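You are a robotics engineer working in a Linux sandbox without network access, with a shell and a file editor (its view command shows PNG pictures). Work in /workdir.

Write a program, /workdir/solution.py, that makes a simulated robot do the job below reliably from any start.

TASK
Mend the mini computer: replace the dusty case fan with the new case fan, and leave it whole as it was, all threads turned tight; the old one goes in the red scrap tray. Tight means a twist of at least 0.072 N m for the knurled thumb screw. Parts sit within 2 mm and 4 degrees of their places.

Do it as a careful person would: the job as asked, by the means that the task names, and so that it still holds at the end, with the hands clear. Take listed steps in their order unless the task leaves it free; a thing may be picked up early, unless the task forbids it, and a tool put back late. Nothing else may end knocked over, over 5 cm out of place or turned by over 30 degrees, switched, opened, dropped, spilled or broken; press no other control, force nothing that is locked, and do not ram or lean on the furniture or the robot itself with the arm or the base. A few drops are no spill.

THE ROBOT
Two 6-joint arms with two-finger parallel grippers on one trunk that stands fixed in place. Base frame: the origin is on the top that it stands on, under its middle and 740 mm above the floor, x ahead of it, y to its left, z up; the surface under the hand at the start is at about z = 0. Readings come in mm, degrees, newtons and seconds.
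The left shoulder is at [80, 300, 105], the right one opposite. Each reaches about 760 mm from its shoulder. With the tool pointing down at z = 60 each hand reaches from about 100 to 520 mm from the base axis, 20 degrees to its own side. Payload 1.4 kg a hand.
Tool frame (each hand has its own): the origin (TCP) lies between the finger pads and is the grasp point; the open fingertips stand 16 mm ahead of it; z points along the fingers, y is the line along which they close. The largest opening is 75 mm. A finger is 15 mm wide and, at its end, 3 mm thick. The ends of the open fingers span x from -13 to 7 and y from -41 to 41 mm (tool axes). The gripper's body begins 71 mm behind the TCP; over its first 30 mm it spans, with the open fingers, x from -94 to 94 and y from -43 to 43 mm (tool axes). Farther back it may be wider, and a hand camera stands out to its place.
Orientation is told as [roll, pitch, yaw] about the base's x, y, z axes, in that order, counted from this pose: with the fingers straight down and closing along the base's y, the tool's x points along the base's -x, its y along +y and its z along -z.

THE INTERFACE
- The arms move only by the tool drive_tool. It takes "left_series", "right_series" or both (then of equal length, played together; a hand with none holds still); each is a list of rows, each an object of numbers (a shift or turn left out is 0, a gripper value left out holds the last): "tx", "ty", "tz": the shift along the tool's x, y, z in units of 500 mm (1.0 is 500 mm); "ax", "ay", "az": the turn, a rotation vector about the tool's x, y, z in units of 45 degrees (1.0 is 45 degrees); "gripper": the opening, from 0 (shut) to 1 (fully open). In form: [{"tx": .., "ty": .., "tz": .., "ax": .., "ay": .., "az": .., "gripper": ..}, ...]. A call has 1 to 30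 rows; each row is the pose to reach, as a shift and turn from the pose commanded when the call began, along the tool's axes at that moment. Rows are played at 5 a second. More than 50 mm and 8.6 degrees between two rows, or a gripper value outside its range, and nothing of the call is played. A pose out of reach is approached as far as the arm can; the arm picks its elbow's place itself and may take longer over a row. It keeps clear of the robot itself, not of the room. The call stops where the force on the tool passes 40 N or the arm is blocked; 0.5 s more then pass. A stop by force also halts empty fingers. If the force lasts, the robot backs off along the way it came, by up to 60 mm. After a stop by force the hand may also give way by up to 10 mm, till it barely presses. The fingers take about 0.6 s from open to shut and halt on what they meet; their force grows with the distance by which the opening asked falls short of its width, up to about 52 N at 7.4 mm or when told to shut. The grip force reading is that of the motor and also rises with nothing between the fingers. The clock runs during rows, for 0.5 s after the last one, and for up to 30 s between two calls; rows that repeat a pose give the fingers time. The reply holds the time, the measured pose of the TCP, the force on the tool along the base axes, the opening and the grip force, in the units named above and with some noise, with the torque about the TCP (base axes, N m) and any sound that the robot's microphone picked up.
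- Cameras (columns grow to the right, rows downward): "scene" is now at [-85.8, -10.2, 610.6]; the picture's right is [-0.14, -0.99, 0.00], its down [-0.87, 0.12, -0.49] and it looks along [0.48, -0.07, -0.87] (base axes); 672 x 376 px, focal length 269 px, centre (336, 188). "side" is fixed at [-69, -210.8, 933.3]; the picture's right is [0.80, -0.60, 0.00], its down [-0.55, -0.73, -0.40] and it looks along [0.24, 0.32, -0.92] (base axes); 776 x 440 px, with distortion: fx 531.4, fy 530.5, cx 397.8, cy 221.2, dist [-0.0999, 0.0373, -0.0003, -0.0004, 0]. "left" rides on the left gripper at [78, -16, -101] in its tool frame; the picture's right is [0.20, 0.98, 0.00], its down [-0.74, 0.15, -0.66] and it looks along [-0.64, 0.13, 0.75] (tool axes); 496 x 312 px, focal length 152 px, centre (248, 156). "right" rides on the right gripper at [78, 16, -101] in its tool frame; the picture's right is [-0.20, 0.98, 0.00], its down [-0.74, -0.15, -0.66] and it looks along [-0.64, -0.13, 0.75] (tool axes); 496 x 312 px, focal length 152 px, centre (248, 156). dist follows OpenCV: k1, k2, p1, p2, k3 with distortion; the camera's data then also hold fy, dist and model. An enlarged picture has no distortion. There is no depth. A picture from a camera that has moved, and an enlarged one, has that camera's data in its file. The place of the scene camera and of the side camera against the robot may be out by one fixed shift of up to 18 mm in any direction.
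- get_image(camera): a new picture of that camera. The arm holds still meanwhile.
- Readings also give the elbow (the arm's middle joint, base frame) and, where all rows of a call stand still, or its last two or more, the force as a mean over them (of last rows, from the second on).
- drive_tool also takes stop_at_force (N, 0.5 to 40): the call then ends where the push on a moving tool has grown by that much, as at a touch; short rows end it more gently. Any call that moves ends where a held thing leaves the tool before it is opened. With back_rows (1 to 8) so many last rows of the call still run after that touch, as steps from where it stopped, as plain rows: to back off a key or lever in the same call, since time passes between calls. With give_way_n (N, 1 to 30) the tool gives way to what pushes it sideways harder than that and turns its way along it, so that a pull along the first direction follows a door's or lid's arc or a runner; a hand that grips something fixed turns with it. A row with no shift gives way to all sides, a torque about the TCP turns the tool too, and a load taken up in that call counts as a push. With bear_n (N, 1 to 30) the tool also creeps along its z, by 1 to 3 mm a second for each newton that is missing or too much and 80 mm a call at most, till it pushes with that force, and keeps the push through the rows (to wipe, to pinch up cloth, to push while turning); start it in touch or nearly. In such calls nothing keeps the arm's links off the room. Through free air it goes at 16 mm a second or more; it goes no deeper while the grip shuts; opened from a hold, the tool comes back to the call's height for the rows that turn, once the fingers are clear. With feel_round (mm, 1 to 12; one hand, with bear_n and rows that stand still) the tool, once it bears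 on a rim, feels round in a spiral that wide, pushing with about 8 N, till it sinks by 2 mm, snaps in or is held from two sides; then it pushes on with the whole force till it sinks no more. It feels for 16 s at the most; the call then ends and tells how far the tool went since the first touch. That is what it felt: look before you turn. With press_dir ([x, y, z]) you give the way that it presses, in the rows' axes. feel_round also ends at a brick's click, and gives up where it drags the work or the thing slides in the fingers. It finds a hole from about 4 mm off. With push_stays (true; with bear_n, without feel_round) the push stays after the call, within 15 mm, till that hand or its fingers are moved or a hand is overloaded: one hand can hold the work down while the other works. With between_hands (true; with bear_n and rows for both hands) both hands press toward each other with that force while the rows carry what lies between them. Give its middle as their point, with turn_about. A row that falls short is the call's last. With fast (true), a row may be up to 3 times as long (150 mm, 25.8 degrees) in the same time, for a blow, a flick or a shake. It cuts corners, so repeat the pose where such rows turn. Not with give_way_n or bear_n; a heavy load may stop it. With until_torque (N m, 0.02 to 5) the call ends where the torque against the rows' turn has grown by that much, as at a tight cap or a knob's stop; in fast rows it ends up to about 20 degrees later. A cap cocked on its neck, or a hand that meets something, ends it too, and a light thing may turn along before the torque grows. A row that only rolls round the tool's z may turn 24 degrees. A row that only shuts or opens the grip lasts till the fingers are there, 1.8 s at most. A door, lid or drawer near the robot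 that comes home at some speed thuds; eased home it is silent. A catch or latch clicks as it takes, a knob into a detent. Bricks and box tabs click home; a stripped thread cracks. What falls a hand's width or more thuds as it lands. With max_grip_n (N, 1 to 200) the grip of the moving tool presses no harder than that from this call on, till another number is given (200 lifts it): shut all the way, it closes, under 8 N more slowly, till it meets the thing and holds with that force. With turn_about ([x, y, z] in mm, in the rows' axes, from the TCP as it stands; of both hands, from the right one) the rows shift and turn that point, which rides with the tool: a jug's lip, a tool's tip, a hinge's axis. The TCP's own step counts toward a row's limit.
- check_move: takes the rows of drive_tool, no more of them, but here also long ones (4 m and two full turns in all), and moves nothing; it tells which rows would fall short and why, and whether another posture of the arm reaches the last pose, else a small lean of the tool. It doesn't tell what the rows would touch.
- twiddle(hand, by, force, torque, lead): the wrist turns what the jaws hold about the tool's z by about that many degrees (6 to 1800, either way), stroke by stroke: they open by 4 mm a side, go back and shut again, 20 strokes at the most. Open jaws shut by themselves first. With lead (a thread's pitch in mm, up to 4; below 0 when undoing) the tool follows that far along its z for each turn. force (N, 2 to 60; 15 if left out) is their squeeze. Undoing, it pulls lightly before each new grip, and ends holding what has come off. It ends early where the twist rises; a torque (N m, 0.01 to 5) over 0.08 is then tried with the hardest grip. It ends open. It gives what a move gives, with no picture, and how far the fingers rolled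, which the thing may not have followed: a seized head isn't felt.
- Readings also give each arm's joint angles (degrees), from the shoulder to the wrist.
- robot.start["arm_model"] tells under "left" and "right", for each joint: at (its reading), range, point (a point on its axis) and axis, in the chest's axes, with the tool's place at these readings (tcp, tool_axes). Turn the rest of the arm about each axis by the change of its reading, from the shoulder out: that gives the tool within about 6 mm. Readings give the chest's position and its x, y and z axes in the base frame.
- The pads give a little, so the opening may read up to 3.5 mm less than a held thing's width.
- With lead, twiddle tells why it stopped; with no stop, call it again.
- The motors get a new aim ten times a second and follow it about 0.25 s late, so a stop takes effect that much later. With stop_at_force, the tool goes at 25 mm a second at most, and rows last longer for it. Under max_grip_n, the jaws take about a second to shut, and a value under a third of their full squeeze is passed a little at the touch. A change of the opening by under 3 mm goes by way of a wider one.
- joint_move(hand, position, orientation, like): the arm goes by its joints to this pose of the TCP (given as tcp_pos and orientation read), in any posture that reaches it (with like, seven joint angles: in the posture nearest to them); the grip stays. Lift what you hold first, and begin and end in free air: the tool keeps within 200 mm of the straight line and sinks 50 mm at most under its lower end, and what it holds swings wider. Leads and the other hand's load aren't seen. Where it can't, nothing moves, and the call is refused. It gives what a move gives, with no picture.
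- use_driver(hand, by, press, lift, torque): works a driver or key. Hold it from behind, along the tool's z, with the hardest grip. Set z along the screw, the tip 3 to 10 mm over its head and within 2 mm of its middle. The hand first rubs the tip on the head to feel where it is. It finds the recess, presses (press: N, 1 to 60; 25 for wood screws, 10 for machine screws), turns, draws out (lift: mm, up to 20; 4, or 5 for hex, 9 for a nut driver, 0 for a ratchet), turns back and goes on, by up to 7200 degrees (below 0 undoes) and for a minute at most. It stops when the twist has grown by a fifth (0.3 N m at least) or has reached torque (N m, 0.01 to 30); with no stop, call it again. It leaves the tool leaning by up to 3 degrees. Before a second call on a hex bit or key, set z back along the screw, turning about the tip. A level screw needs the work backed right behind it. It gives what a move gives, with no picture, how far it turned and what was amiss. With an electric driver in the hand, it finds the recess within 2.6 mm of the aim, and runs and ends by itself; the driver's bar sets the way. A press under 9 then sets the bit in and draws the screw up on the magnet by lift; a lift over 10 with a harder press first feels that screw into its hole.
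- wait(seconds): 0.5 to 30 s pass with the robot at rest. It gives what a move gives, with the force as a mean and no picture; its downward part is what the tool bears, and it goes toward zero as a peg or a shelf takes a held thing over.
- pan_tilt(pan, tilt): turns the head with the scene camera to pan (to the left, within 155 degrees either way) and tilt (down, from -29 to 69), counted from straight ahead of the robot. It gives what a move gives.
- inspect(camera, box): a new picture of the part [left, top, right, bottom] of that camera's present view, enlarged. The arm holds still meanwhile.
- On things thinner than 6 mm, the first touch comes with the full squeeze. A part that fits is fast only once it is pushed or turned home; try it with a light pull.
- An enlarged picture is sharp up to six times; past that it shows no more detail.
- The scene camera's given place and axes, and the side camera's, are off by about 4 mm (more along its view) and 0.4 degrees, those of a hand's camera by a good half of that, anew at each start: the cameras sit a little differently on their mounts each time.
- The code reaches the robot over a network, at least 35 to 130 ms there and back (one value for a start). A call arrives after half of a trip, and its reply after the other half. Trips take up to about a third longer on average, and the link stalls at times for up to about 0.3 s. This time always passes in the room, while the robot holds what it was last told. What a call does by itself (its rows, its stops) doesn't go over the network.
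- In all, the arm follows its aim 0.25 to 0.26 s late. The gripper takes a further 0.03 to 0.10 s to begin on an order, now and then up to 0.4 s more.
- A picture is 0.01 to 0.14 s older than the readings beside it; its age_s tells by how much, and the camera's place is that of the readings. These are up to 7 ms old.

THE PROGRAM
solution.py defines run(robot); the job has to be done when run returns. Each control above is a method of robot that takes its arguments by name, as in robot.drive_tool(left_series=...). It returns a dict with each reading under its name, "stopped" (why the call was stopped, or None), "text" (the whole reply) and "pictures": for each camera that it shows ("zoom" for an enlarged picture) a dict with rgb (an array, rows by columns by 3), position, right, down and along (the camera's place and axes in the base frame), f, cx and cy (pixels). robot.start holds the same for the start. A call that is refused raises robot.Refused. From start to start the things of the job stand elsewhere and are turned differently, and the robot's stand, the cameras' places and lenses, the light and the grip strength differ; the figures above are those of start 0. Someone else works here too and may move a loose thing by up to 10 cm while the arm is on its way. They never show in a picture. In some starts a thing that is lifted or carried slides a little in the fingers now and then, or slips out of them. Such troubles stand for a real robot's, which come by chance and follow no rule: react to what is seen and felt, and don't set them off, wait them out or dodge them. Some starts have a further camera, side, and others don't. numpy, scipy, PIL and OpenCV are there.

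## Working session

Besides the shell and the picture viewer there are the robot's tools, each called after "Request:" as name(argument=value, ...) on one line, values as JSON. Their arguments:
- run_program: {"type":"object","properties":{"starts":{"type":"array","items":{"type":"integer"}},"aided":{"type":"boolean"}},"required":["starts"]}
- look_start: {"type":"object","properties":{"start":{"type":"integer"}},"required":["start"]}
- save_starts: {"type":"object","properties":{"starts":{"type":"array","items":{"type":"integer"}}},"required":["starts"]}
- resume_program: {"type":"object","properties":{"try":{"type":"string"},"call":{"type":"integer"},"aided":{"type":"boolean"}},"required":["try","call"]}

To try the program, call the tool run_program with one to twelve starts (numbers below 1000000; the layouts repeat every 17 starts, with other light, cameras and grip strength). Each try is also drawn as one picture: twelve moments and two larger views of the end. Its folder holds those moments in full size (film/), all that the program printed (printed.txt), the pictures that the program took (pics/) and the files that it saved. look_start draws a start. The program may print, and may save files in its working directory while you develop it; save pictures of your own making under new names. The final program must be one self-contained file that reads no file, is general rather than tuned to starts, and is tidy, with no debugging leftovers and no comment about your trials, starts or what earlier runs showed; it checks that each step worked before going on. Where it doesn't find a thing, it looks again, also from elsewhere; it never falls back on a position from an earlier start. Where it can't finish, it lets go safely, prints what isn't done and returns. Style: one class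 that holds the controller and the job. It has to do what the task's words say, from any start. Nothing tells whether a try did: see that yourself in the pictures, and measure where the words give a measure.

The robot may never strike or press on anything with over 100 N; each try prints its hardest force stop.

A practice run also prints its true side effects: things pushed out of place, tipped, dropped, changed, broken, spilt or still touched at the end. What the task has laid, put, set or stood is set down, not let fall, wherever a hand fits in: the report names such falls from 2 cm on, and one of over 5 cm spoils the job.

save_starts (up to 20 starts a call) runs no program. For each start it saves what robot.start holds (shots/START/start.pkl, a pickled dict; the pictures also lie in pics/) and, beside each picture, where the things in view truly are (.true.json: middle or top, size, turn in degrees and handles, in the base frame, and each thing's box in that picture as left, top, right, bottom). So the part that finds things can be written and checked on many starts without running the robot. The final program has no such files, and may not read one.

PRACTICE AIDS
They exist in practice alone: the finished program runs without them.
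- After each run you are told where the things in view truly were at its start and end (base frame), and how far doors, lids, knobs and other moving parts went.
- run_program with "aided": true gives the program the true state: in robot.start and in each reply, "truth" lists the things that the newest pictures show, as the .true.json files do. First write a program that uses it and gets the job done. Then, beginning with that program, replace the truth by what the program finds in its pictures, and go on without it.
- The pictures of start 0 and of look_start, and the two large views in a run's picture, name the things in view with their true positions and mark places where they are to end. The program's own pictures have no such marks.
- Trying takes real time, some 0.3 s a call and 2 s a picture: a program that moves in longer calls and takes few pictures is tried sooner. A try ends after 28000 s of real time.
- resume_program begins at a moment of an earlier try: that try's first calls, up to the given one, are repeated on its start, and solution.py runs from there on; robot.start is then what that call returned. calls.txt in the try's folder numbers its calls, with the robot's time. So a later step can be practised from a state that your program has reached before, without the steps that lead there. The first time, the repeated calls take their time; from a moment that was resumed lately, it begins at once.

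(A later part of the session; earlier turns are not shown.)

```bash
cd /workdir && sed -n 1,400p src/e_job.py
```

```text
# ---------------------------------------------------------------- the job

HOVER = 106.0                  # height of the TCP on its way across the table
FAIR, SURE = 0.6, 0.8          # shares of a model's edges found in the picture
CELL = 4.0                     # size of a square of the table's map
TABLE = np.dstack([*np.mgrid[-120:600:CELL, -680:680:CELL], np.zeros((180, 340))])
SLOTS = {"left": slice(0, 6), "right": slice(6, 12), "scene": slice(12, 18), "case": slice(18, 21)}


def lookup(heights, points):
    i, j = np.rint((points[:, :2] - TABLE[0, 0, :2]) / CELL).astype(int).T
    return heights[np.clip(i, 0, TABLE.shape[0] - 1), np.clip(j, 0, TABLE.shape[1] - 1)]


def under(item, margin, pose=None):
    """The squares of the map that a thing covers."""
    local = apply(inv(levelled(item.pose if pose is None else pose, 0)), TABLE)
    return (abs(local) < item.size / 2 + margin)[..., :2].all(axis=2)


class FanSwap:
    """Steers the arms by sight and does the job. A step that fails raises RuntimeError."""

    def __init__(self, robot):
        self.robot = robot
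        self.now = dict(robot.start)
        self.arms = {side: make_arm(robot.start, side) for side in ("left", "right")}
        self.lenses = {name: make_view(robot.start["pictures"][name]) for name in ("left", "right", "scene")}
        self.case, self.lid, self.screw, self.tray = make_case(), make_lid(), make_screw(), make_tray()
        self.bridge, self.duct, self.old_fan, self.new_fan = make_bridge(), make_duct(), make_old_fan(), make_new_fan()
        self.top = self.lid        # what shows where the computer is: its lid or its open case
        self.heights = self.tops = None    # maps of the table, with the case hollow and with it full
        self.tried = []            # the holds tried in this step
        # A Kalman filter over the arms' joint errors, the scene camera's error and the case's x, y and yaw.
        self.state = np.zeros(21)
        self.doubt = np.diag(np.square([1.8, 1.5, 1.5, 2, 2.5, 2.5] * 2 + [10, 10, 10, 0.4, 0.4, 0.4, 999, 999, 999.0]))

    # ------------------------------------------------------------ moving

    def tool(self, arm):
        """Where the hand truly is, as far as known."""
        return chain(arm, arm.links + self.state[SLOTS[arm.side]])[0]

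    def opening(self, arm):
        return self.now[arm.side + "_opening"]

    def aims_for(self, arm, poses):
        """What to command for these true poses, each joint led by its friction and play; and the last joints and lead."""
        errors, slack = self.state[SLOTS[arm.side]], FRICTION + PLAY
        joints, lead, aims = arm.links, arm.lead, []
        for pose in poses:
            wanted = solve(arm, pose, joints + errors, arm.limits[BEND, 1] - 3 + errors[BEND]) - errors
            joints, lead = wanted, np.clip(lead + 4 * (wanted - joints), -slack, slack)
            aims.append(chain(arm, joints + lead)[0])
        return aims, joints, lead

    def play(self, arm, rows, **options):
        self.now.update(self.robot.drive_tool(**{arm.side + "_series": rows}, **options))
        motors = solve(arm, read_pose(self.now, arm.side), read_joints(self.now, arm.side))
        arm.links = np.clip(arm.links, motors - PLAY, motors + PLAY)

    def drive(self, arm, poses, settle=4, **options):
        """Take the hand through the poses; tells why it was stopped, if it was."""
        aims, arm.due, arm.lead = self.aims_for(arm, poses)
        aims = filled([arm.aim] + aims, 48, 8.4) + aims[-1:] * settle
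        for first in range(0, len(aims), 30):
            self.play(arm, rows_for(arm.aim, aims[first:first + 30]), **options)
            arm.aim = aims[first:first + 30][-1]
            if self.now["stopped"] or "out of reach" in self.now["text"]:
                arm.aim, arm.lead = read_pose(self.now, arm.side), np.zeros(6)
                return self.now["stopped"] or "out of reach"
        return None

    def fly(self, arm, poses):
        """Move through free air; part of what the hand misses is taken into account from now on."""
        stopped = self.drive(arm, poses)
        miss = gap(chain(arm, arm.due)[0], chain(arm, arm.links)[0])
        if not stopped:
            arm.aim = moved(arm.aim, miss if norm(miss) > 6 else 0.4 * miss)
        if stopped or norm(miss) > 20:
            raise RuntimeError(f"the {arm.side} arm did not arrive: {stopped or 'it fell short'}")

    def glide(self, arm, goal):
        self.fly(arm, straight(self.tool(arm), goal, 12))

    def feel(self, arm, goal):
        """Move in short, slow stages; tells whether something held the hand back."""
        way, poses = gap(self.tool(arm), goal)[:3], straight(self.tool(arm), goal, 2)
        for stage in (poses[first:first + 3] for first in range(0, len(poses), 3)):
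            if self.drive(arm, stage, 1, stop_at_force=22) or gap(self.tool(arm), stage[-1])[:3] @ way > 3.2 * norm(way):
                return True
        return False

    def way(self, arm, start, goal, item=None, in_hand=None):
        """The hand's way to the goal or to above it. A carried item keeps low, just clear of what is under it."""
        poses = across_table(arm, start, goal)
        if not item:
            above = at_height(goal, max(goal[2, 3], HOVER))
            return [at_height(pose, max(start[2, 3], above[2, 3])) for pose in poses] + [above]
        lean = inv(poses[-1]) @ at_height(goal, start[2, 3])
        places = [pose @ lean @ in_hand for pose in poses]
        levels = np.array([max(lookup(self.tops, apply(place, footprint(item))).max() + 12, 40) for place in places])
        rows_apart = abs(np.arange(len(places))[:, None] - np.arange(len(places)))
        levels = (levels - 12 * np.maximum(rows_apart - 2, 0)).max(axis=1)
        return [at_height(place, level) @ inv(in_hand) for place, level in zip(places, levels)]

    def travel(self, arm, goal):
        way = self.way(arm, self.tool(arm), goal, arm.held, arm.in_hand)
        self.fly(arm, filled([self.tool(arm), way[0]] + way, 24, 7.5))

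    def can_move(self, arm, poses):
        poses = self.way(arm, self.tool(arm), poses[0])[::8] + poses
        aims, _, _ = self.aims_for(arm, poses[:29] + poses[-1:])
        return "fall short" not in self.robot.check_move(**{arm.side + "_series": rows_for(arm.aim, aims)})["text"]

    def rest(self, arm):
        """Swing the arm out to its side, out of the scene camera's view of the table."""
        goal = aloft(arm, 80)
        if norm(gap(self.tool(arm), goal)) > 30:
            self.travel(arm, goal)

    def open_to(self, arm, opening):
        self.play(arm, [{"gripper": min(opening / 75, 1.0)}] * 2)

    def pinch(self, arm, item, force):
        self.play(arm, [{"gripper": 0.0}] * 2, max_grip_n=force)
        return self.grips(arm, item)

    def grips(self, arm, item):
        return abs(self.opening(arm) - item.width) < 3.5

    # ------------------------------------------------------------ seeing

    def view(self, camera, points=None):
        """A new picture, enlarged about the points; `slopes` tell how the filter's errors move its `pivot`."""
        lens, arm, errors = self.lenses[camera], self.arms.get(camera), self.state[SLOTS[camera]]
        if arm:
            pivot, slopes = chain(arm, arm.links + errors)
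            pose, hulls = pivot @ arm.mount, [apply(pivot, hull) for hull in finger_hulls(self.opening(arm))]
        else:
            pose = pivot = moved(lens.pose, errors)
            slopes, hulls = np.eye(6), []
        size = np.array(lens.hidden.shape[::-1], float)
        low, high = np.zeros(2), size
        if points is not None:
            pixels = np.clip(project(SimpleNamespace(**{**vars(lens), "pose": pose}), points), 0, size)
            low, high = pixels.min(axis=0), pixels.max(axis=0)
        half = size / 2 * np.clip(((high - low) / size).max(), 1 / 6, 1)
        middle = np.clip((low + high) / 2, half, size - half)
        picture = self.robot.inspect(camera=camera, box=np.r_[middle - half, middle + half].tolist())["pictures"]["zoom"]
        view = behind(make_view(picture, pose), hulls)
        view.camera, view.pivot, view.slopes = camera, pivot[:3, 3], slopes
        return view

    def learn(self, view, fit):
        """Feed a sight of the computer to the filter, and correct the view and the fit by what it has learnt."""
        own, (x, y, yaw) = SLOTS[view.camera], self.state[SLOTS["case"]]
        miss = gap(fit.pose, frame((x, y, 0), yaw) @ self.top.seat)
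        slopes = np.zeros((6, len(self.state)))
        slopes[:, own] = view.slopes
        slopes[:3] += np.radians(np.cross(slopes[3:].T, fit.pose[:3, 3] - view.pivot)).T
        slopes[[0, 1, 5], SLOTS["case"]] = -np.eye(3)
        noise = fit.doubt + np.diag(np.square([0.6, 0.6, 0.6, 0.3, 0.3, 0.2])) * (1 + min(norm(miss) / 12, 2) ** 2)
        self.loosen(view.camera, 0.03 if view.camera in self.arms else 0)
        for slid in (0.05, 3, 100):
            doubt = self.doubt + np.diag([0] * 18 + [slid ** 2] * 3)
            spread = slopes @ doubt @ slopes.T + noise
            if miss @ np.linalg.solve(spread, miss) < 40:
                gain = doubt @ slopes.T @ inv(spread)
                self.state, self.doubt = self.state + gain @ miss, doubt - gain @ spread @ gain.T
                step = view.slopes @ (gain @ miss)[own]
                view.pose, fit.pose = moved(view.pose, step, view.pivot), moved(fit.pose, step, view.pivot)
                return
        self.loosen(view.camera, 0.3)

    def loosen(self, slot, amount):
        """Tell the filter that these values may have changed by about so much."""
        self.doubt[SLOTS[slot], SLOTS[slot]] += amount ** 2 * np.eye(len(self.state[SLOTS[slot]]))

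    def sight(self, camera, item, leeways):
        """Fit a thing near where it was last seen, with growing leeway; gives the view, or None if it isn't there."""
        arm, sights = self.arms.get(camera), []
        for leeway in leeways:
            view = self.view(camera, hull_of(item, item.pose, 6 + 6 * leeway))
            if arm and arm.held and arm.held is not item:
                view = behind(view, [hull_of(arm.held, self.tool(arm) @ arm.in_hand)])
            sights.append((find(view, item, item.pose, *leeway * np.array([6, 2, 2.5, 1.2])), view))
            if sights[-1][0].share > SURE:
                break
        fit, view = max(sights, key=lambda sight: sight[0].share)
        if fit.share < FAIR:
            return None
        if item is self.top:
            self.learn(view, fit)
            self.case.pose = fit.pose @ inv(item.seat)
        item.pose = fit.pose
        return view

    def look(self, camera, item, leeways=(1, 3)):
        view = self.sight(camera, item, leeways)
        if not view:
            raise RuntimeError(f"the {item.name} is not where it was")
        return view

    def outlooks(self):
        """Wide views of the table: the scene camera's first, then the hands' from several places."""
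        yield self.view("scene")
        for arm in self.arms.values():
            for direction in (30, -20, -60):
                self.travel(arm, aloft(arm, direction))
                yield self.view(arm.side)
            self.rest(arm)

    def search(self, item, levels):
        """Look for a thing all over the table, lying at one of these heights."""
        rivals = [other for other in (self.case, self.old_fan, self.new_fan) if other is not item and other.size[0] == item.size[0]]
        for view in self.outlooks():
            for z in levels:
                fits = [find(view, item, frame((240, y, z)), 300, 180, 6, 3) for y in (-280, 280)]
                for rough in sorted(fits, key=lambda fit: -fit.share):
                    near = self.view(view.camera, hull_of(item, rough.pose, 25))
                    fit, *others = [find(near, each, rough.pose, 20, 10, 12, 10) for each in [item] + rivals]
                    if fit.share > max([0.7] + [other.share for other in others]):
                        item.pose = self.oriented(near, fit.pose) if item is self.lid else fit.pose
                        return self.clear_view()
        raise RuntimeError(f"the {item.name} cannot be found")

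    def locate(self, item, levels=(0, 20, 40, 58)):
        """Find a thing with the scene camera, wherever it has got to."""
        if item.pose is None or not self.sight("scene", item, (1.5, 4)):
            self.search(item, levels)
            if item is self.top:
                self.state[SLOTS["case"]] = *item.pose[:2, 3], yaw_of(item.pose)
                self.loosen("case", 100)
                self.look("scene", item)

    def oriented(self, view, lid_pose):
        """The lid's outline is square: the thumb screw tells which corner is which."""
        turned = [lid_pose @ frame(yaw=yaw) for yaw in (0, 90, 180, 270)]
        heads = [apply(pose @ inv(self.lid.seat) @ self.screw.seat, footprint(self.screw, 0) + (0, 0, 14)) for pose in turned]
        pixels = project(view, heads).astype(np.float32)
        return turned[cv2.remap(view.smooth, pixels, None, cv2.INTER_LINEAR).std(axis=(1, 2)).argmax()]

    def clear_view(self):
        for arm in self.arms.values():
            self.rest(arm)

    def covered(self):
        return norm(gap(self.case.pose, self.lid.pose)[:2]) < 140

    def survey(self):
        self.clear_view()
        self.locate(self.lid, (52, 0, 26))
        if not self.covered():
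            self.locate(self.case, [0])
        self.locate(self.tray, [0])

    def map_table(self, item=None):
        """How high things may stand on the table, the item left out: what shows against the bare mat is free."""
        view = self.view("scene")
        colours = np.log(view.smooth)
        pixels = project(view, TABLE[45:120:5, 60:-60:5])
        samples = np.array([colours[int(v), int(u)] for u, v in pixels[in_sight(view, pixels)]])
        colours -= samples[(norm(samples[:, None] - samples, axis=2) < 0.05).sum(axis=1).argmax()]
        shade = colours.mean(axis=2)
        bare = (norm(colours - shade[..., None], axis=2) < 0.045) & (abs(shade) < 0.25)
        if item:
            bare |= behind(view, [hull_of(item, item.pose, 6)]).hidden > behind(view, [hull_of(self.case, self.case.pose)]).hidden
        view.hidden = cv2.morphologyEx(np.uint8(~bare), cv2.MORPH_CLOSE, np.ones((3, 3)))
        covered = [~in_sight(view, project(view, TABLE + (0, 0, z))) for z in range(0, 140, 10)]
        heights = 10.0 * np.logical_and.accumulate(covered).sum(axis=0)
        backdrop = np.logical_and.accumulate((covered[0] & ~under(self.case, 10))[::-1])[::-1]
        heights = np.where(backdrop, 1.25 * CELL * backdrop.cumsum(axis=0), heights)    # the leaflet leans back
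        for box, floor in ((self.case, 15), (self.tray, 4)):
            heights[under(box, 7)] = box.size[2]
            heights[under(box, -9)] = floor
        heights[under(self.duct, -8, self.case.pose @ self.duct.seat)] = 27    # the heat sink
        self.heights = heights
        self.tops = np.where(under(self.case, 0), self.case.size[2], heights)

    # ------------------------------------------------------------ getting ready

    def wake(self, arm):
        """Lift the hand clear, and find from its own fingers how its camera truly sits."""
        self.glide(arm, at_height(self.tool(arm), aloft(arm, 0)[2, 3]))
        self.open_to(arm, 75)
        edges, brightest = finger_edges(self.opening(arm)), 0
        for direction, roll in ((-20, 0), (-45, -40), (-45, -70), (0, 40), (40, 0), (70, 40)):
            self.travel(arm, aloft(arm, direction, roll))
            view = self.view(arm.side, apply(self.tool(arm), corners_of(-35, 12, -58, 58, -25, 20)))
            view.smooth = brightest = np.maximum(brightest, view.smooth)
            view.pose, view.hidden = arm.mount, 0 * view.hidden
            fit = max((refine(view, np.eye(4), edges, (3, 3, 3, 0.01, 0.01, 0.01), (14, 10, 7, 5, 3, 2, 2), frame((x, y, 0)))
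                       for x in (-3, 0, 3) for y in (-3, 0, 3)), key=lambda fit: fit.hits)
            if fit.share > SURE:
                break
        if fit.share < FAIR:
            raise RuntimeError(f"the {arm.side} camera does not show its fingers")
        arm.mount = inv(fit.pose) @ arm.mount
        self.rest(arm)

    def calibrate(self, arm):
        """Look at the computer from several sides, so that the filter learns the arm's errors."""
        reach, direction = bearing(arm, self.case.pose[:3, 3])
        reach = min(reach - 20, 350)
        for back, z, roll, leeway in ((20, 130, 0, 5), (0, 115, -75, 2), (0, 115, 75, 2), (80, 150, 0, 2)):
            self.travel(arm, around(arm, reach - back, direction + roll / 15, z, roll))
            self.look(arm.side, self.top, (leeway, 7))
        self.rest(arm)

    # ------------------------------------------------------------ choosing grasps and places

    def crowding(self, item, hand):
        """How badly the open fingers, and far less the gripper above them, would meet other things."""
        depths = []
        for hull in finger_hulls(item.width + 12):
            points = apply(hand, np.linspace(hull[:4], hull[4:], 12).reshape(-1, 3))
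            depths.append(np.clip(lookup(self.heights, points) - np.maximum(points[:, 2], 5), 0, 20).max())
        return 0.15 * depths[0] + 0.7 * max(depths[1:])

    def holds(self, item):
        """The ways in which a hand can take the item, with their cost; those already tried cost more."""
        for arm in self.arms.values():
            for grip in item.grips:
                hand = item.pose @ grip
                cost = strain(arm, hand) + self.crowding(item, hand) + tilt_of(grip) / 5
                cost += 3 * sum(arm is one and grip is other for one, other in self.tried)
                if cost < 30 and self.can_move(arm, [raised(hand, -6)]):
                    yield cost, arm, grip

    def plan(self, item, holds, goals):
        """The arm, grip and goal with which the item is moved most easily."""
        options = [(cost + strain(arm, goal @ grip) + norm(gap(item.pose, goal)) / 300, arm, grip, goal)
                   for cost, arm, grip in holds for goal in goals]
        least, best = 30, None
        for cost, arm, grip, goal in sorted(options, key=lambda option: option[0]):
            if cost < least and cost + self.crowding(item, goal @ grip) < least:
                way = self.way(arm, item.pose @ grip, goal @ grip, item, inv(grip))
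                cost += self.crowding(item, goal @ grip) + max(pose[2, 3] - HOVER for pose in way + [at_height(goal, HOVER)]) / 20
                if cost < least and self.can_move(arm, way[::2] + [raised(goal @ grip, -12)]):
                    least, best = cost - 0.1, (arm, grip, goal)
        if not best:
            raise RuntimeError(f"no hand can take the {item.name} to its place")
        return best

    def free_places(self, item):
        """Poses on the bare table with room all round."""
        places = []
        for yaw in (0, 90):
            room = (abs(rotation((0, 0, yaw)) @ item.size)[:2] + (36 if item is self.lid else 50)) / CELL
            taken = cv2.dilate(self.heights, np.ones(room.astype(int) | 1), borderValue=1)
            for point in TABLE[::4, ::4][taken[::4, ::4] == 0]:
                places += [frame(point, yaw), frame(point, yaw + 180)]
        return places

    # ------------------------------------------------------------ handling the parts

    def see_held(self, arm):
        """Measure how the thing lies in the fingers now."""
        item = arm.held
        item.pose = self.tool(arm) @ arm.in_hand
        if not self.grips(arm, item):
            raise RuntimeError(f"the {item.name} has slipped out of the fingers")
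        self.look(arm.side, item, (1, 3, 8))
        arm.in_hand = inv(self.tool(arm)) @ item.pose

    def pick(self, arm, item, grip):
        """Line the hand up by sight, grip the thing and draw it gently off its pins."""
        self.tried.append((arm, grip))
        self.open_to(arm, item.width + 11)
        self.travel(arm, item.pose @ grip)
        self.look(arm.side, item, (2, 5))
        for _ in range(5):
            self.glide(arm, item.pose @ raised(grip, 14))
            self.look(arm.side, item)
            if norm(gap(self.tool(arm), item.pose @ raised(grip, 14)) * (1, 1, 1, 0.5, 0.5, 1)) < 2:
                break
        self.feel(arm, item.pose @ grip)
        if norm(gap(self.tool(arm), item.pose @ grip)) > 4 or not self.pinch(arm, item, 25):
            raise RuntimeError(f"the fingers did not get the {item.name}")
        arm.held, arm.in_hand, taken_at = item, inv(self.tool(arm)) @ item.pose, self.tool(arm)
        self.loosen("case", 2)
        if self.feel(arm, raised(taken_at, item.entry + 3)):
            self.feel(arm, taken_at)
            self.let_go(arm)
            raise RuntimeError(f"the {item.name} does not come up")
        self.top = self.case
        self.see_held(arm)

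    def let_go(self, arm):
        """Ease off, open, rise, and look where the thing has come to lie."""
        item, arm.held = arm.held, None
        item.pose = self.tool(arm) @ arm.in_hand
        self.drive(arm, [raised(self.tool(arm), 0.3)])
        self.open_to(arm, item.width + 9)
        self.loosen("case", 2)
        self.glide(arm, at_height(self.tool(arm), min(self.tool(arm)[2, 3] + 50, HOVER)))

    def lower(self, arm, goal):
        """Lower the held thing, level, till it rests on what is below, and let it go."""
```

```bash
cd /workdir && sed -n '400,$p' src/e_job.py; cat build.py dev/log.py L R
```

```text
        """Lower the held thing, level, till it rests on what is below, and let it go."""
        self.feel(arm, raised(goal, -12) @ inv(arm.in_hand))
        if (self.tool(arm) @ arm.in_hand)[2, 3] > goal[2, 3] + 9:
            raise RuntimeError(f"something is in the way under the {arm.held.name}")
        self.let_go(arm)

    def set_down(self, arm, goal):
        item = arm.held
        self.glide(arm, raised(goal, 30) @ inv(arm.in_hand))
        self.see_held(arm)
        self.lower(arm, goal)
        self.look(arm.side, item)

    def seat_of(self, item):
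        return nearest(alike(item, self.case.pose @ item.seat), item.pose)

    def misfit(self, item):
        """How far the item's corners are beside its seat, and how far above or below it."""
        corners = footprint(item, 0)
        offsets = apply(inv(self.seat_of(item)) @ item.pose, corners) - corners
        return norm(offsets[:, :2], axis=1).max(), abs(offsets[:, 2]).max()

    def seated(self, item, high=3.2):
        aside, above = self.misfit(item)
        return aside < 2.5 and above < high

    def over_seat(self, arm, height):
        return raised(self.seat_of(arm.held), height) @ inv(arm.in_hand)

    def see_both(self, arm):
        """Measure the held thing and the case, which the lid would hide."""
        self.see_held(arm)
        if arm.held is not self.lid:
            self.look(arm.side, self.case)

    def insert(self, arm):
        """Line the held thing up just above its pins and lower it; where it catches, lift it and try a little aside."""
        item = arm.held
        self.see_both(arm)
        self.glide(arm, self.over_seat(arm, item.entry + 8))
        for aside in ((0, 0), (0.8, 0), (-0.8, 0), (0, 0.7), (0, -0.7), (1.4, 0), (-1.4, 0)):
            shift = frame((*aside, 0))
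            for tolerance in np.arange(0.5, 1.2, 0.07):
                self.see_both(arm)
                goal = self.over_seat(arm, item.entry + 3) @ shift
                if norm(gap(self.tool(arm), goal) * (1, 1, 0.2, 0.3, 0.3, 1)) < tolerance:
                    break
                self.glide(arm, goal)
            self.feel(arm, self.over_seat(arm, -3) @ shift)
            self.loosen("case", 1)
            self.see_both(arm)
            if self.seated(item, 2 + item.entry / 5):
                return self.let_go(arm)
            self.feel(arm, self.over_seat(arm, item.entry + 3))
        raise RuntimeError(f"the {item.name} does not go into its seat")

    def back_off(self):
        """Set down on a free place what a hand still holds, and take the hands up."""
        for arm in self.arms.values():
            item = arm.held = arm.held if arm.held and self.grips(arm, arm.held) else None
            if item:
                self.travel(arm, self.tool(arm))
                item.pose, tops = self.tool(arm) @ arm.in_hand, self.tops
                self.map_table()
                self.tops = tops    # in the new map the arm itself counts as an obstacle
                _, grip, goal = self.plan(item, [(0, arm, inv(arm.in_hand))], self.free_places(item))
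                self.travel(arm, goal @ grip)
                self.lower(arm, goal)
            elif self.tool(arm)[2, 3] < HOVER - 4:
                self.open_to(arm, self.opening(arm) + 6)
                self.glide(arm, at_height(self.tool(arm), HOVER))

    # ------------------------------------------------------------ the steps

    def find_part(self, item):
        self.survey()
        if item.pose is None:
            item.pose = self.case.pose @ item.seat
        if item is not self.lid:
            self.locate(item)
        self.map_table(item)

    def move(self, item, places):
        arm, grip, goal = self.plan(item, self.holds(item), places)
        self.pick(arm, item, grip)
        self.travel(arm, goal @ inv(arm.in_hand))
        self.set_down(arm, goal)

    def set_aside(self, item):
        self.find_part(item)
        self.move(item, self.free_places(item))

    def in_tray(self, item):
        return norm(apply(inv(self.tray.pose), item.pose[:3, 3])) < 35 and tilt_of(item.pose) < 8

    def scrap(self, item):
        self.find_part(item)
        floor = frame((0, 0, 4))
        arm, grip, goal = self.plan(item, self.holds(item), alike(item, levelled(self.tray.pose, 0) @ floor))
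        self.pick(arm, item, grip)
        self.travel(arm, goal @ inv(arm.in_hand))
        self.look(arm.side, self.tray, (2, 5))
        self.set_down(arm, nearest(alike(item, self.tray.pose @ floor), goal))
        if not self.in_tray(item):
            raise RuntimeError(f"the {item.name} is not in the tray")

    def nearer_places(self, item):
        """Free places from which the item has less far to go and to turn into its seat."""
        seat = self.seat_of(item)
        rest = abs(gap(item.pose, seat)).sum() - 40
        return [place for place in self.free_places(item) if abs(gap(place, seat)).sum() < rest]

    def build_in(self, item):
        self.find_part(item)
        if not self.seated(item):
            if item is self.lid and self.covered():
                self.move(item, self.free_places(item))
                self.find_part(item)
            try:
                arm, grip, goal = self.plan(item, self.holds(item), alike(item, self.case.pose @ item.seat))
            except RuntimeError:
                self.move(item, self.nearer_places(item) or self.free_places(item))
                raise
            if item is self.lid:    # once held, it will hide the case from the hand's camera
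                self.travel(arm, goal @ grip)
                self.look(arm.side, self.case, (2, 5))
            self.pick(arm, item, grip)
            self.travel(arm, goal @ inv(arm.in_hand))
            self.insert(arm)
            if item is not self.lid:
                self.look(arm.side, self.case)
            self.look(arm.side, item)
            if not self.seated(item):
                raise RuntimeError(f"the {item.name} does not sit in its place")
        if item is self.lid:
            self.top = self.lid

    def screw_rise(self):
        """How far the thumb screw stands above its tight place, by the scene camera."""
        self.survey()
        view = self.look("scene", self.lid)
        seat = self.case.pose @ self.screw.seat
        fit = max((refine(view, seat, self.screw.looks[0], (0.01, 1, 9, 0.01, 0.01, 0.01), (6, 5, 5), raised(seat, z))
                   for z in range(0, 12, 2)), key=lambda fit: fit.hits)
        return fit.pose[2, 3] - seat[2, 3]

    def over_screw(self, arm, rise, roll):
        """The hand's pose on the screw's head, rolled from the middle of the wrist's range."""
        hand = raised(self.case.pose @ self.screw.seat @ self.screw.grips[0], rise)
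        return moved(hand, np.r_[0, 0, 0, self.case.pose[:3, 2] * (bearing(arm, hand[:3, 3])[1] + roll - yaw_of(hand))])

    def stroke(self, arm, rise, first, last, **options):
        """Grip the head at one roll and turn it to another; tells why the turn was stopped, and the twist at its end."""
        here = self.tool(arm)
        if norm(gap(here, self.over_screw(arm, rise, 0))[:3]) > 8:
            self.open_to(arm, 30)
            self.travel(arm, self.over_screw(arm, rise, first))
            self.look(arm.side, self.lid)
            self.glide(arm, self.over_screw(arm, rise + 15, first))
            if self.feel(arm, self.over_screw(arm, rise, first)):
                raise RuntimeError("the fingers do not get round the thumb screw")
        else:
            roll = wrapped(yaw_of(here) - bearing(arm, here[:3, 3])[1])
            self.fly(arm, [self.over_screw(arm, rise, r) for r in np.linspace(roll, first, int(abs(first - roll) / 7.5) + 2)[1:]])
        self.look(arm.side, self.lid)
        for _ in range(2):
            if norm(gap(self.tool(arm), self.over_screw(arm, rise, first))[:3]) > 1:
                self.glide(arm, self.over_screw(arm, rise, first))
        if not self.pinch(arm, self.screw, 30):
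            raise RuntimeError("the fingers did not get the thumb screw")
        rolls = np.linspace(first, last, int(abs(last - first) / 7) + 2)[1:]
        stopped = self.drive(arm, [self.over_screw(arm, rise + PITCH * (r - first) / 360, r) for r in rolls], 0, **options)
        twist = self.now[arm.side + "_wrist_torque"][2]
        self.open_to(arm, 27)
        self.loosen("case", 2)
        return stopped, twist

    def screw_arm(self):
        return min(self.arms.values(), key=lambda arm: abs(bearing(arm, self.over_screw(arm, 0, 0)[:3, 3])[0] - 280))

    def undo_screw(self):
        """Turn the screw out till it has been seen twice at the top of its thread."""
        rises = [self.screw_rise()]
        for _ in range(4):
            for height in np.arange(np.clip(rises[-1], 0, THREAD - 1), THREAD, PITCH / 2):
                self.stroke(self.screw_arm(), height, -90, 90)
            rises.append(self.screw_rise())
            if min(rises[-2:]) > THREAD - 0.8:
                return
        raise RuntimeError("the thumb screw does not come up")

    def tighten_screw(self):
        """Run the screw down, turn on till the fingers slip, and weigh that twist against the empty hand's."""
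        rise = self.screw_rise()
        arm = self.screw_arm()
        for height in np.arange(rise, -1.5, -PITCH / 2):
            stopped, _ = self.stroke(arm, max(height, 0), 90, -90, until_torque=0.12)
            if stopped:
                break
        for _ in range(2):
            _, twist = self.stroke(arm, 0, 12, -12)
        self.drive(arm, [self.over_screw(arm, 0, roll) for roll in (-18, -24, -30, -36)], 0)
        twist -= self.now[arm.side + "_wrist_torque"][2]
        print(f"The thumb screw bears {twist:.2f} N m.")
        if twist < TIGHT:
            raise RuntimeError("the thumb screw is not tight yet")
        if self.screw_rise() > 1.6:
            self.undo_screw()
            raise RuntimeError("the thumb screw jammed before it was down")

    def finish(self):
        self.survey()
        self.locate(self.old_fan)
        if not self.in_tray(self.old_fan):
            self.scrap(self.old_fan)
            self.clear_view()

    def persist(self, step, *items):
        """Try a step till it has worked, each time with empty hands; tells whether it did."""
        self.tried = []
        for _ in range(8):
            try:
                self.back_off()
                step(*items)
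                return True
            except (RuntimeError, self.robot.Refused) as trouble:
                print(f"Trouble: {trouble}.")
        return False

    def give_up(self):
        """Where no free place was to be had, put what is held on whatever lies under it."""
        for arm in self.arms.values():
            if arm.held:
                self.feel(arm, at_height(self.tool(arm), 10))
                self.let_go(arm)

    def get_ready(self):
        for arm in self.arms.values():
            self.wake(arm)
        self.survey()
        self.locate(self.new_fan, [0])
        for arm in self.arms.values():
            self.calibrate(arm)

    def steps(self):
        return [("find the things", self.get_ready),
                ("undo the thumb screw", self.undo_screw),
                *((f"take off the {item.name}", self.set_aside, item) for item in (self.lid, self.bridge, self.duct)),
                ("put the dusty fan in the scrap tray", self.scrap, self.old_fan),
                *((f"fit the {item.name}", self.build_in, item) for item in (self.new_fan, self.duct, self.bridge, self.lid)),
                ("tighten the thumb screw", self.tighten_screw),
                ("look the work over", self.finish)]

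    def run(self):
        steps = self.steps()
        while steps and self.persist(*steps[0][1:]):
            steps.pop(0)
        if steps and not self.persist(self.clear_view):
            self.give_up()
        print("Not done: " + "; ".join(step[0] for step in steps) + "." if steps else "Done.")


def run(robot):
    FanSwap(robot).run()
import sys,glob,base64,pickle,zlib
from types import SimpleNamespace
# build.py final | dev [last] | resume run step [last]
src=''.join(open(f).read() for f in sorted(glob.glob('/workdir/src/[a-z]_*.py'))); a=sys.argv[1:]
if a[0]!='final':
    res=None; last=None
    if a[0]=='dev' and len(a)>1: last=int(a[1])
    if a[0]=='resume':
        b=open(f'/workdir/runs/{a[1]}/state{a[2]}.bin','rb').read(); res=(int(a[2]),base64.b64encode(b).decode()); print('call',pickle.loads(zlib.decompress(b))['calls'])
        if len(a)>3: last=int(a[3])
    src+=open('/workdir/dev/log.py').read()+f'RESUME={res!r}\nLAST={last!r}\n'
open('/workdir/solution.py','w').write(src); compile(src,'s','exec')


# ================= development wrapper (not part of the final program)
import pickle, time, os, base64, zlib, traceback
np.set_printoptions(precision=2, suppress=True, linewidth=220)
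LOG = open('log.txt', 'w')
D = SimpleNamespace(calls=0, pics=0, clock=0, truth=None, depth=0, views=[])
def log(*a): print(f'{D.calls:4d} {D.clock:6.0f}', ' ' * D.depth, *a, file=LOG, flush=True)
def ps(T): return f'({T[0,3]:.1f},{T[1,3]:.1f},{T[2,3]:.1f} y{yaw_of(T):.1f} t{tilt_of(T):.1f})'
def short(a):
    if isinstance(a, np.ndarray) and a.shape == (4, 4): return ps(a)
    if isinstance(a, SimpleNamespace): return getattr(a, 'name', None) or getattr(a, 'side', None) or getattr(a, 'camera', '?')
    if isinstance(a, (list, tuple)): return '[' + ','.join(short(x) for x in a) + ']' if len(a) < 6 else f'[{len(a)}]'
    if isinstance(a, float): return f'{a:.2f}'
    return str(a)
KEYS = ('case fan', 'computer', 'thumb', 'duct', 'bridge', 'tray')
def truth():
    if D.truth: log('TRUTH', '; '.join(f"{t['name'].replace('case fan', '').split()[-1][:5]}{[int(c) for c in t['centre']]}y{t['yaw']:.0f}" + (f"t{t['tilt']}" if t['tilt'] else '') for t in D.truth if 'centre' in t and any(k in t['name'] for k in KEYS)))
class Spy:
    def __init__(s, r): s.r = r; s.start = r.start; s.Refused = r.Refused
    def __getattr__(s, n):
        def f(**k):
            r = getattr(s.r, n)(**k)
            if n != 'check_move' or COUNT_CHECKS: D.calls += 1
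            D.clock = r.get('clock', D.clock); D.truth = r.pop('truth', D.truth)
            if n == 'check_move' and 'short' in r['text']: log('check', r['text'][:170])
            if n == 'drive_tool':
                h = 'left' if 'left_series' in k else 'right'
                ex = [l for l in r['text'].split('\n') if not l.startswith(('left_', 'right_', 'left joints allow', 'right joints allow', 'chest', 'head', 'clock'))]
                log('.', h[0], len(k[h + '_series']), {a: b for a, b in k.items() if 'series' not in a} or '', r[h + '_tcp_pos'], 'F', r[h + '_force'], 'Tz', r[h + '_wrist_torque'][2], 'o', r[h + '_opening'], ('!! ' + ' '.join(ex)) if ex else '')
            return r
        return f
COUNT_CHECKS = True
_find = find
def find(view, item, guess, *a):
    t = time.process_time(); fit = _find(view, item, guess, *a)
    log('fit', view.n, view.camera, item.name, f'r{a[0]:.0f} share {fit.share:.2f} hits {fit.hits:.0f}/{len(fit.edges)}', ps(fit.pose), 'd', gap(guess, fit.pose).round(1), f'{time.process_time()-t:.1f}s')
    D.views.append((view.n, view.pose.copy(), view.f, view.centre, np.packbits(view.hidden), item.name, guess, a, fit.pose.copy(), fit.edges.astype(np.float32)))
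    return fit
class Dev(FanSwap):
    def view(s, *a):
        v = FanSwap.view(s, *a); v.n = D.calls; cv2.imwrite(f'v{v.n:04d}.png', v.rgb[..., ::-1]); return v
    def learn(s, view, fit):
        FanSwap.learn(s, view, fit); log('learn', s.state[SLOTS[view.camera]], s.state[18:])
def traced(n):
    g = getattr(FanSwap, n)
    def f(s, *a, **k):
        if n in ENTER: log(n.upper(), *map(short, a), k or '')
        D.depth += 1
        try: r = g(s, *a, **k)
        except Exception as e:
            if not getattr(e, 'told', 0): log('RAISED', n, repr(e)); e.told = 1; truth()
            raise
        finally: D.depth -= 1
        if r is not None and n != 'feel': log(n, '->', short(r))
        if n in ('glide', 'feel'): log(n, 'HELD' if r else 'miss', gap(a[1], s.tool(a[0])).round(1))
        if n in ('stroke', 'insert', 'screw_rise', 'set_aside', 'scrap', 'build_in', 'pick'): truth()
        if n == 'wake': log('mount', a[0].mount[:3, 3])
        return r
    setattr(Dev, n, f)
ENTER = 'wake calibrate search pick let_go set_down lower insert set_aside scrap build_in stroke undo_screw tighten_screw survey'.split()
for n in ENTER + 'plan misfit screw_rise glide feel'.split():
    if hasattr(FanSwap, n): traced(n)
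def dump(job):
    d = {k: v for k, v in vars(job).items() if k not in ('robot', 'lenses', 'now', 'steps', 'persist', 'tried', 'tops') and not hasattr(v, 'looks')}
    d['poses'] = {k: v.pose for k, v in vars(job).items() if hasattr(v, 'looks') and k not in ('top', 'robot')}; d['topname'] = job.top.name
    d['lens'] = {k: (v.pose, v.f, v.centre, v.hidden.shape) for k, v in job.lenses.items()}; d['calls'] = D.calls
    return zlib.compress(pickle.dumps(d))
def run(robot):
    job = Dev(Spy(robot)); first = 0
    if RESUME:
        first = RESUME[0]; d = pickle.loads(zlib.decompress(base64.b64decode(RESUME[1])))
        for k, p in d.pop('poses').items(): getattr(job, k).pose = p
        job.top = job.lid if d.pop('topname') == 'lid' else job.case; D.calls = d.pop('calls')
        job.lenses = {k: SimpleNamespace(pose=p, f=f, centre=c, hidden=np.zeros(s, np.uint8)) for k, (p, f, c, s) in d.pop('lens').items()}
        vars(job).update(d)
    steps = job.steps(); persist = job.persist; count = [first]
    job.steps = lambda: steps[first:LAST]
    def marked(*a):
        log('STEP', count[0], steps[count[0]][0]); open(f'state{count[0]}.bin', 'wb').write(dump(job)); count[0] += 1; return persist(*a)
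    job.persist = marked
    try: job.run()
    except Exception: log(traceback.format_exc()); raise
    finally: log('END'); truth(); open('views.bin', 'wb').write(zlib.compress(pickle.dumps(D.views)))
#!/bin/bash
# L run-glob [from to] : condensed log; V=1 keeps moves
d=/workdir/runs/$1; [ -d $d ] || d=$(ls -d /workdir/runs/$1* | tail -1)
awk -v a=${2:-0} -v b=${3:-99999} '($1+0>=a && $1+0<=b) || $1 !~ /^[0-9]+$/' $d/log.txt | if [ -z "$V" ]; then awk '$3!="." || /!!/'; else cat; fi | sed -E 's/ +/ /g; s/\[ /[/g; s/ \]/]/g; s/, /,/g' | cut -c1-${W:-210}
#!/bin/bash
# R run k n : the n log lines before the k-th RAISED
V=$V ./L $1 | grep -v " learn \| feel -> \|TRUTH\| SURVEY" | awk -v k=$2 -v n=$3 '{a[NR]=$0} /RAISED/{c++; if(c==k){for(i=NR-n;i<=NR;i++)print a[i]; exit}}' | sed -E 's/^ ?([0-9]+) [0-9]+ (fit [0-9]+ )?/\1 /; s/ [0-9.]+s$//; s/stop_at_force/sf/; s/share //; s/hits //; s/: the force on the tool changed.*//' | cut -c1-${W:-150}
```

```bash
cd /workdir && cat lib.py ed.py show.py; ls runs | tail -12; ./L 024_start9/ | grep -n "STEP"
```

```text
import pickle,glob,json,sys,os
for f in ('a_geom','b_models','c_vis','d_arm'):
    if os.path.exists(f'/workdir/src/{f}.py'): exec(open(f'/workdir/src/{f}.py').read())
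np.set_printoptions(precision=2,suppress=True,linewidth=200)
def read_pose(st,h):
    r,p,y=st[h+'_orientation']; return frame(st[h+'_tcp_pos'],axes=rotation((0,0,y))@rotation((0,p,0))@rotation((r,0,0)))@DOWN
def loadrec(run):
    rec=pickle.load(open(f'/workdir/runs/{run}/rec.pkl','rb')); st={}; P={}
    for n,k,r in rec:
        st.update(r)
        if k.get('tag'): P[k['tag']]=(list(r['pictures'].values())[0],dict(st))
    return P
def draw(v,items,k=1,gain=1):
    im=cv2.resize(np.clip(v.rgb[...,::-1]*float(gain),0,255).astype(np.uint8),None,fx=k,fy=k,interpolation=cv2.INTER_CUBIC)
    for T,E,col in items:
        px=project(v,apply(T,facing(v,T,E)[:,:3]))
        for u in (px[in_sight(v,px)]+.5)*k-.5: cv2.circle(im,(int(round(u[0]*8)),int(round(u[1]*8))),5,col,-1,cv2.LINE_AA,3)
    return im
def ortho(v,T,z,box,k,grid=10,gain=1):
    x=np.arange(box[1],box[0],-1/k); y=np.arange(box[3],box[2],-1/k)
    X,Y=np.meshgrid(x,y,indexing='ij'); uv=project(v,apply(T,np.dstack([X,Y,X*0+z]))).astype(np.float32)
    im=np.clip(cv2.remap(v.rgb,uv,None,cv2.INTER_CUBIC)[...,::-1]*float(gain),0,255).astype(np.uint8).copy()
    if grid:
      for a in range(-200,200,grid):
        for b in range(-200,200,grid): cv2.circle(im,(int((box[3]-b)*k),int((box[1]-a)*k)),2 if a==b==0 else 1,(255,0,255),-1)
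    return im
def grid(ims,cols,out='/workdir/pics/m.png'):
    h=max(i.shape[0] for i in ims); w=max(i.shape[1] for i in ims); g=np.zeros(((len(ims)+cols-1)//cols*h,cols*w,3),np.uint8)
    for k,i in enumerate(ims): g[k//cols*h:k//cols*h+i.shape[0],k%cols*w:k%cols*w+i.shape[1]]=i
    cv2.imwrite(out,g)
import zlib
def loadviews(run):
    d=f'/workdir/runs/{run}'; d=d if os.path.isdir(d) else sorted(glob.glob(d+'*'))[0]; out=[]
    for n,pose,f,c,h,name,guess,args,fp,E in pickle.loads(zlib.decompress(open(d+'/views.bin','rb').read())):
        out.append(SimpleNamespace(n=n,pose=pose,f=f,c=c,h=h,name=name,guess=guess,args=args,fit=fp,edges=E.astype(float),d=d))
    return out
def getview(r):
    rgb=cv2.imread(f'{r.d}/v{r.n:04d}.png')[...,::-1]; v=make_view(dict(rgb=rgb,f=r.f,cx=r.c[0]+.5,cy=r.c[1]+.5),r.pose)
    v.hidden=np.unpackbits(r.h)[:v.hidden.size].reshape(v.hidden.shape); return v
def models(): return {t.name:t for t in (make_lid(),make_case(),make_bridge(),make_duct(),make_new_fan(),make_old_fan(),make_tray(),make_screw())}
def drawfit(v,P,E,k=1,gain=1):
    im=draw(v,[],k,gain); pl,px,ac,st=match_edges(v,P,E,2)
    if len(pl):
        q=project(v,apply(P,pl)); ok=st*np.exp(-.5*((q-px)*ac).sum(1)**2)
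        for u,o in zip((q+.5)*k-.5,ok): cv2.circle(im,(int(u[0]*8),int(u[1]*8)),6 if o>.6 else 10,(0,255,255) if o>.6 else (255,0,255),-1,cv2.LINE_AA,3)
    return im
def sub(f,a,b,n=1):
    p=f'/workdir/{f}' if '/' in f else __import__('glob').glob(f'/workdir/src/{f}_*.py')[0]; s=open(p).read()
    assert s.count(a)==n,(s.count(a),a); open(p,'w').write(s.replace(a,b))
def fn(f,name,new):
    import re,glob
    p=glob.glob(f'/workdir/src/{f}_*.py')[0]; s=open(p).read()
    m=re.search(r'^( *)def '+name+r'\(.*\n(?:(?:\1 +.*)?\n)*',s,re.M); old=m.group(0); body=old.rstrip('\n')
    open(p,'w').write(s[:m.start()]+((new.strip('\n')+old[len(body):]) if new else '')+s[m.end():])
from lib import *
# show.py run cols scale n1 n2 ...   (F=1 refit, G=gain)
R=loadviews(sys.argv[1]); ims=[]; k=float(sys.argv[3]); G=float(os.environ.get('G',1))
if os.path.exists("pics/m.png"): os.remove("pics/m.png")
for n in map(int,sys.argv[4:]):
    while not os.path.exists(f"{R[0].d}/v{n:04d}.png") and n<3000: n+=1
    rs=[r for r in R if r.n==n]
    if not rs: im=cv2.resize(np.clip(cv2.imread(f'{R[0].d}/v{n:04d}.png')*G,0,255).astype(np.uint8),None,fx=k,fy=k)
    else:
        r=rs[-1]; v=getview(r); P,E=r.fit,r.edges
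        if os.environ.get('F'): f=find(v,models()[r.name],r.guess,*r.args); P,E=f.pose,f.edges; print(n,f.share,P[:3,3],tilt_of(P))
        im=drawfit(v,P,E,k,G)
    cv2.putText(im,str(n),(3,14),0,0.5,(0,255,0),1); ims.append(im)
grid(ims,int(sys.argv[2]))
021_start4
021_start6
021_start8
021_start9
022_start0
023_start14
024_start12
024_start13
024_start14
024_start15
024_start4
024_start9
1: 0 0 STEP 0 find the things
44: 42 133 STEP 1 undo the thumb screw
163: 156 433 STEP 2 take off the lid
201: 213 486 STEP 3 take off the drive bridge
236: 262 542 STEP 4 take off the air duct
266: 311 606 STEP 5 put the dusty fan in the scrap tray
302: 375 671 STEP 6 fit the new fan
354: 445 736 STEP 7 fit the air duct
414: 505 803 STEP 8 fit the drive bridge
465: 558 862 STEP 9 fit the lid
501: 607 929 STEP 10 tighten the thumb screw
659: 762 1287 STEP 11 look the work over
```

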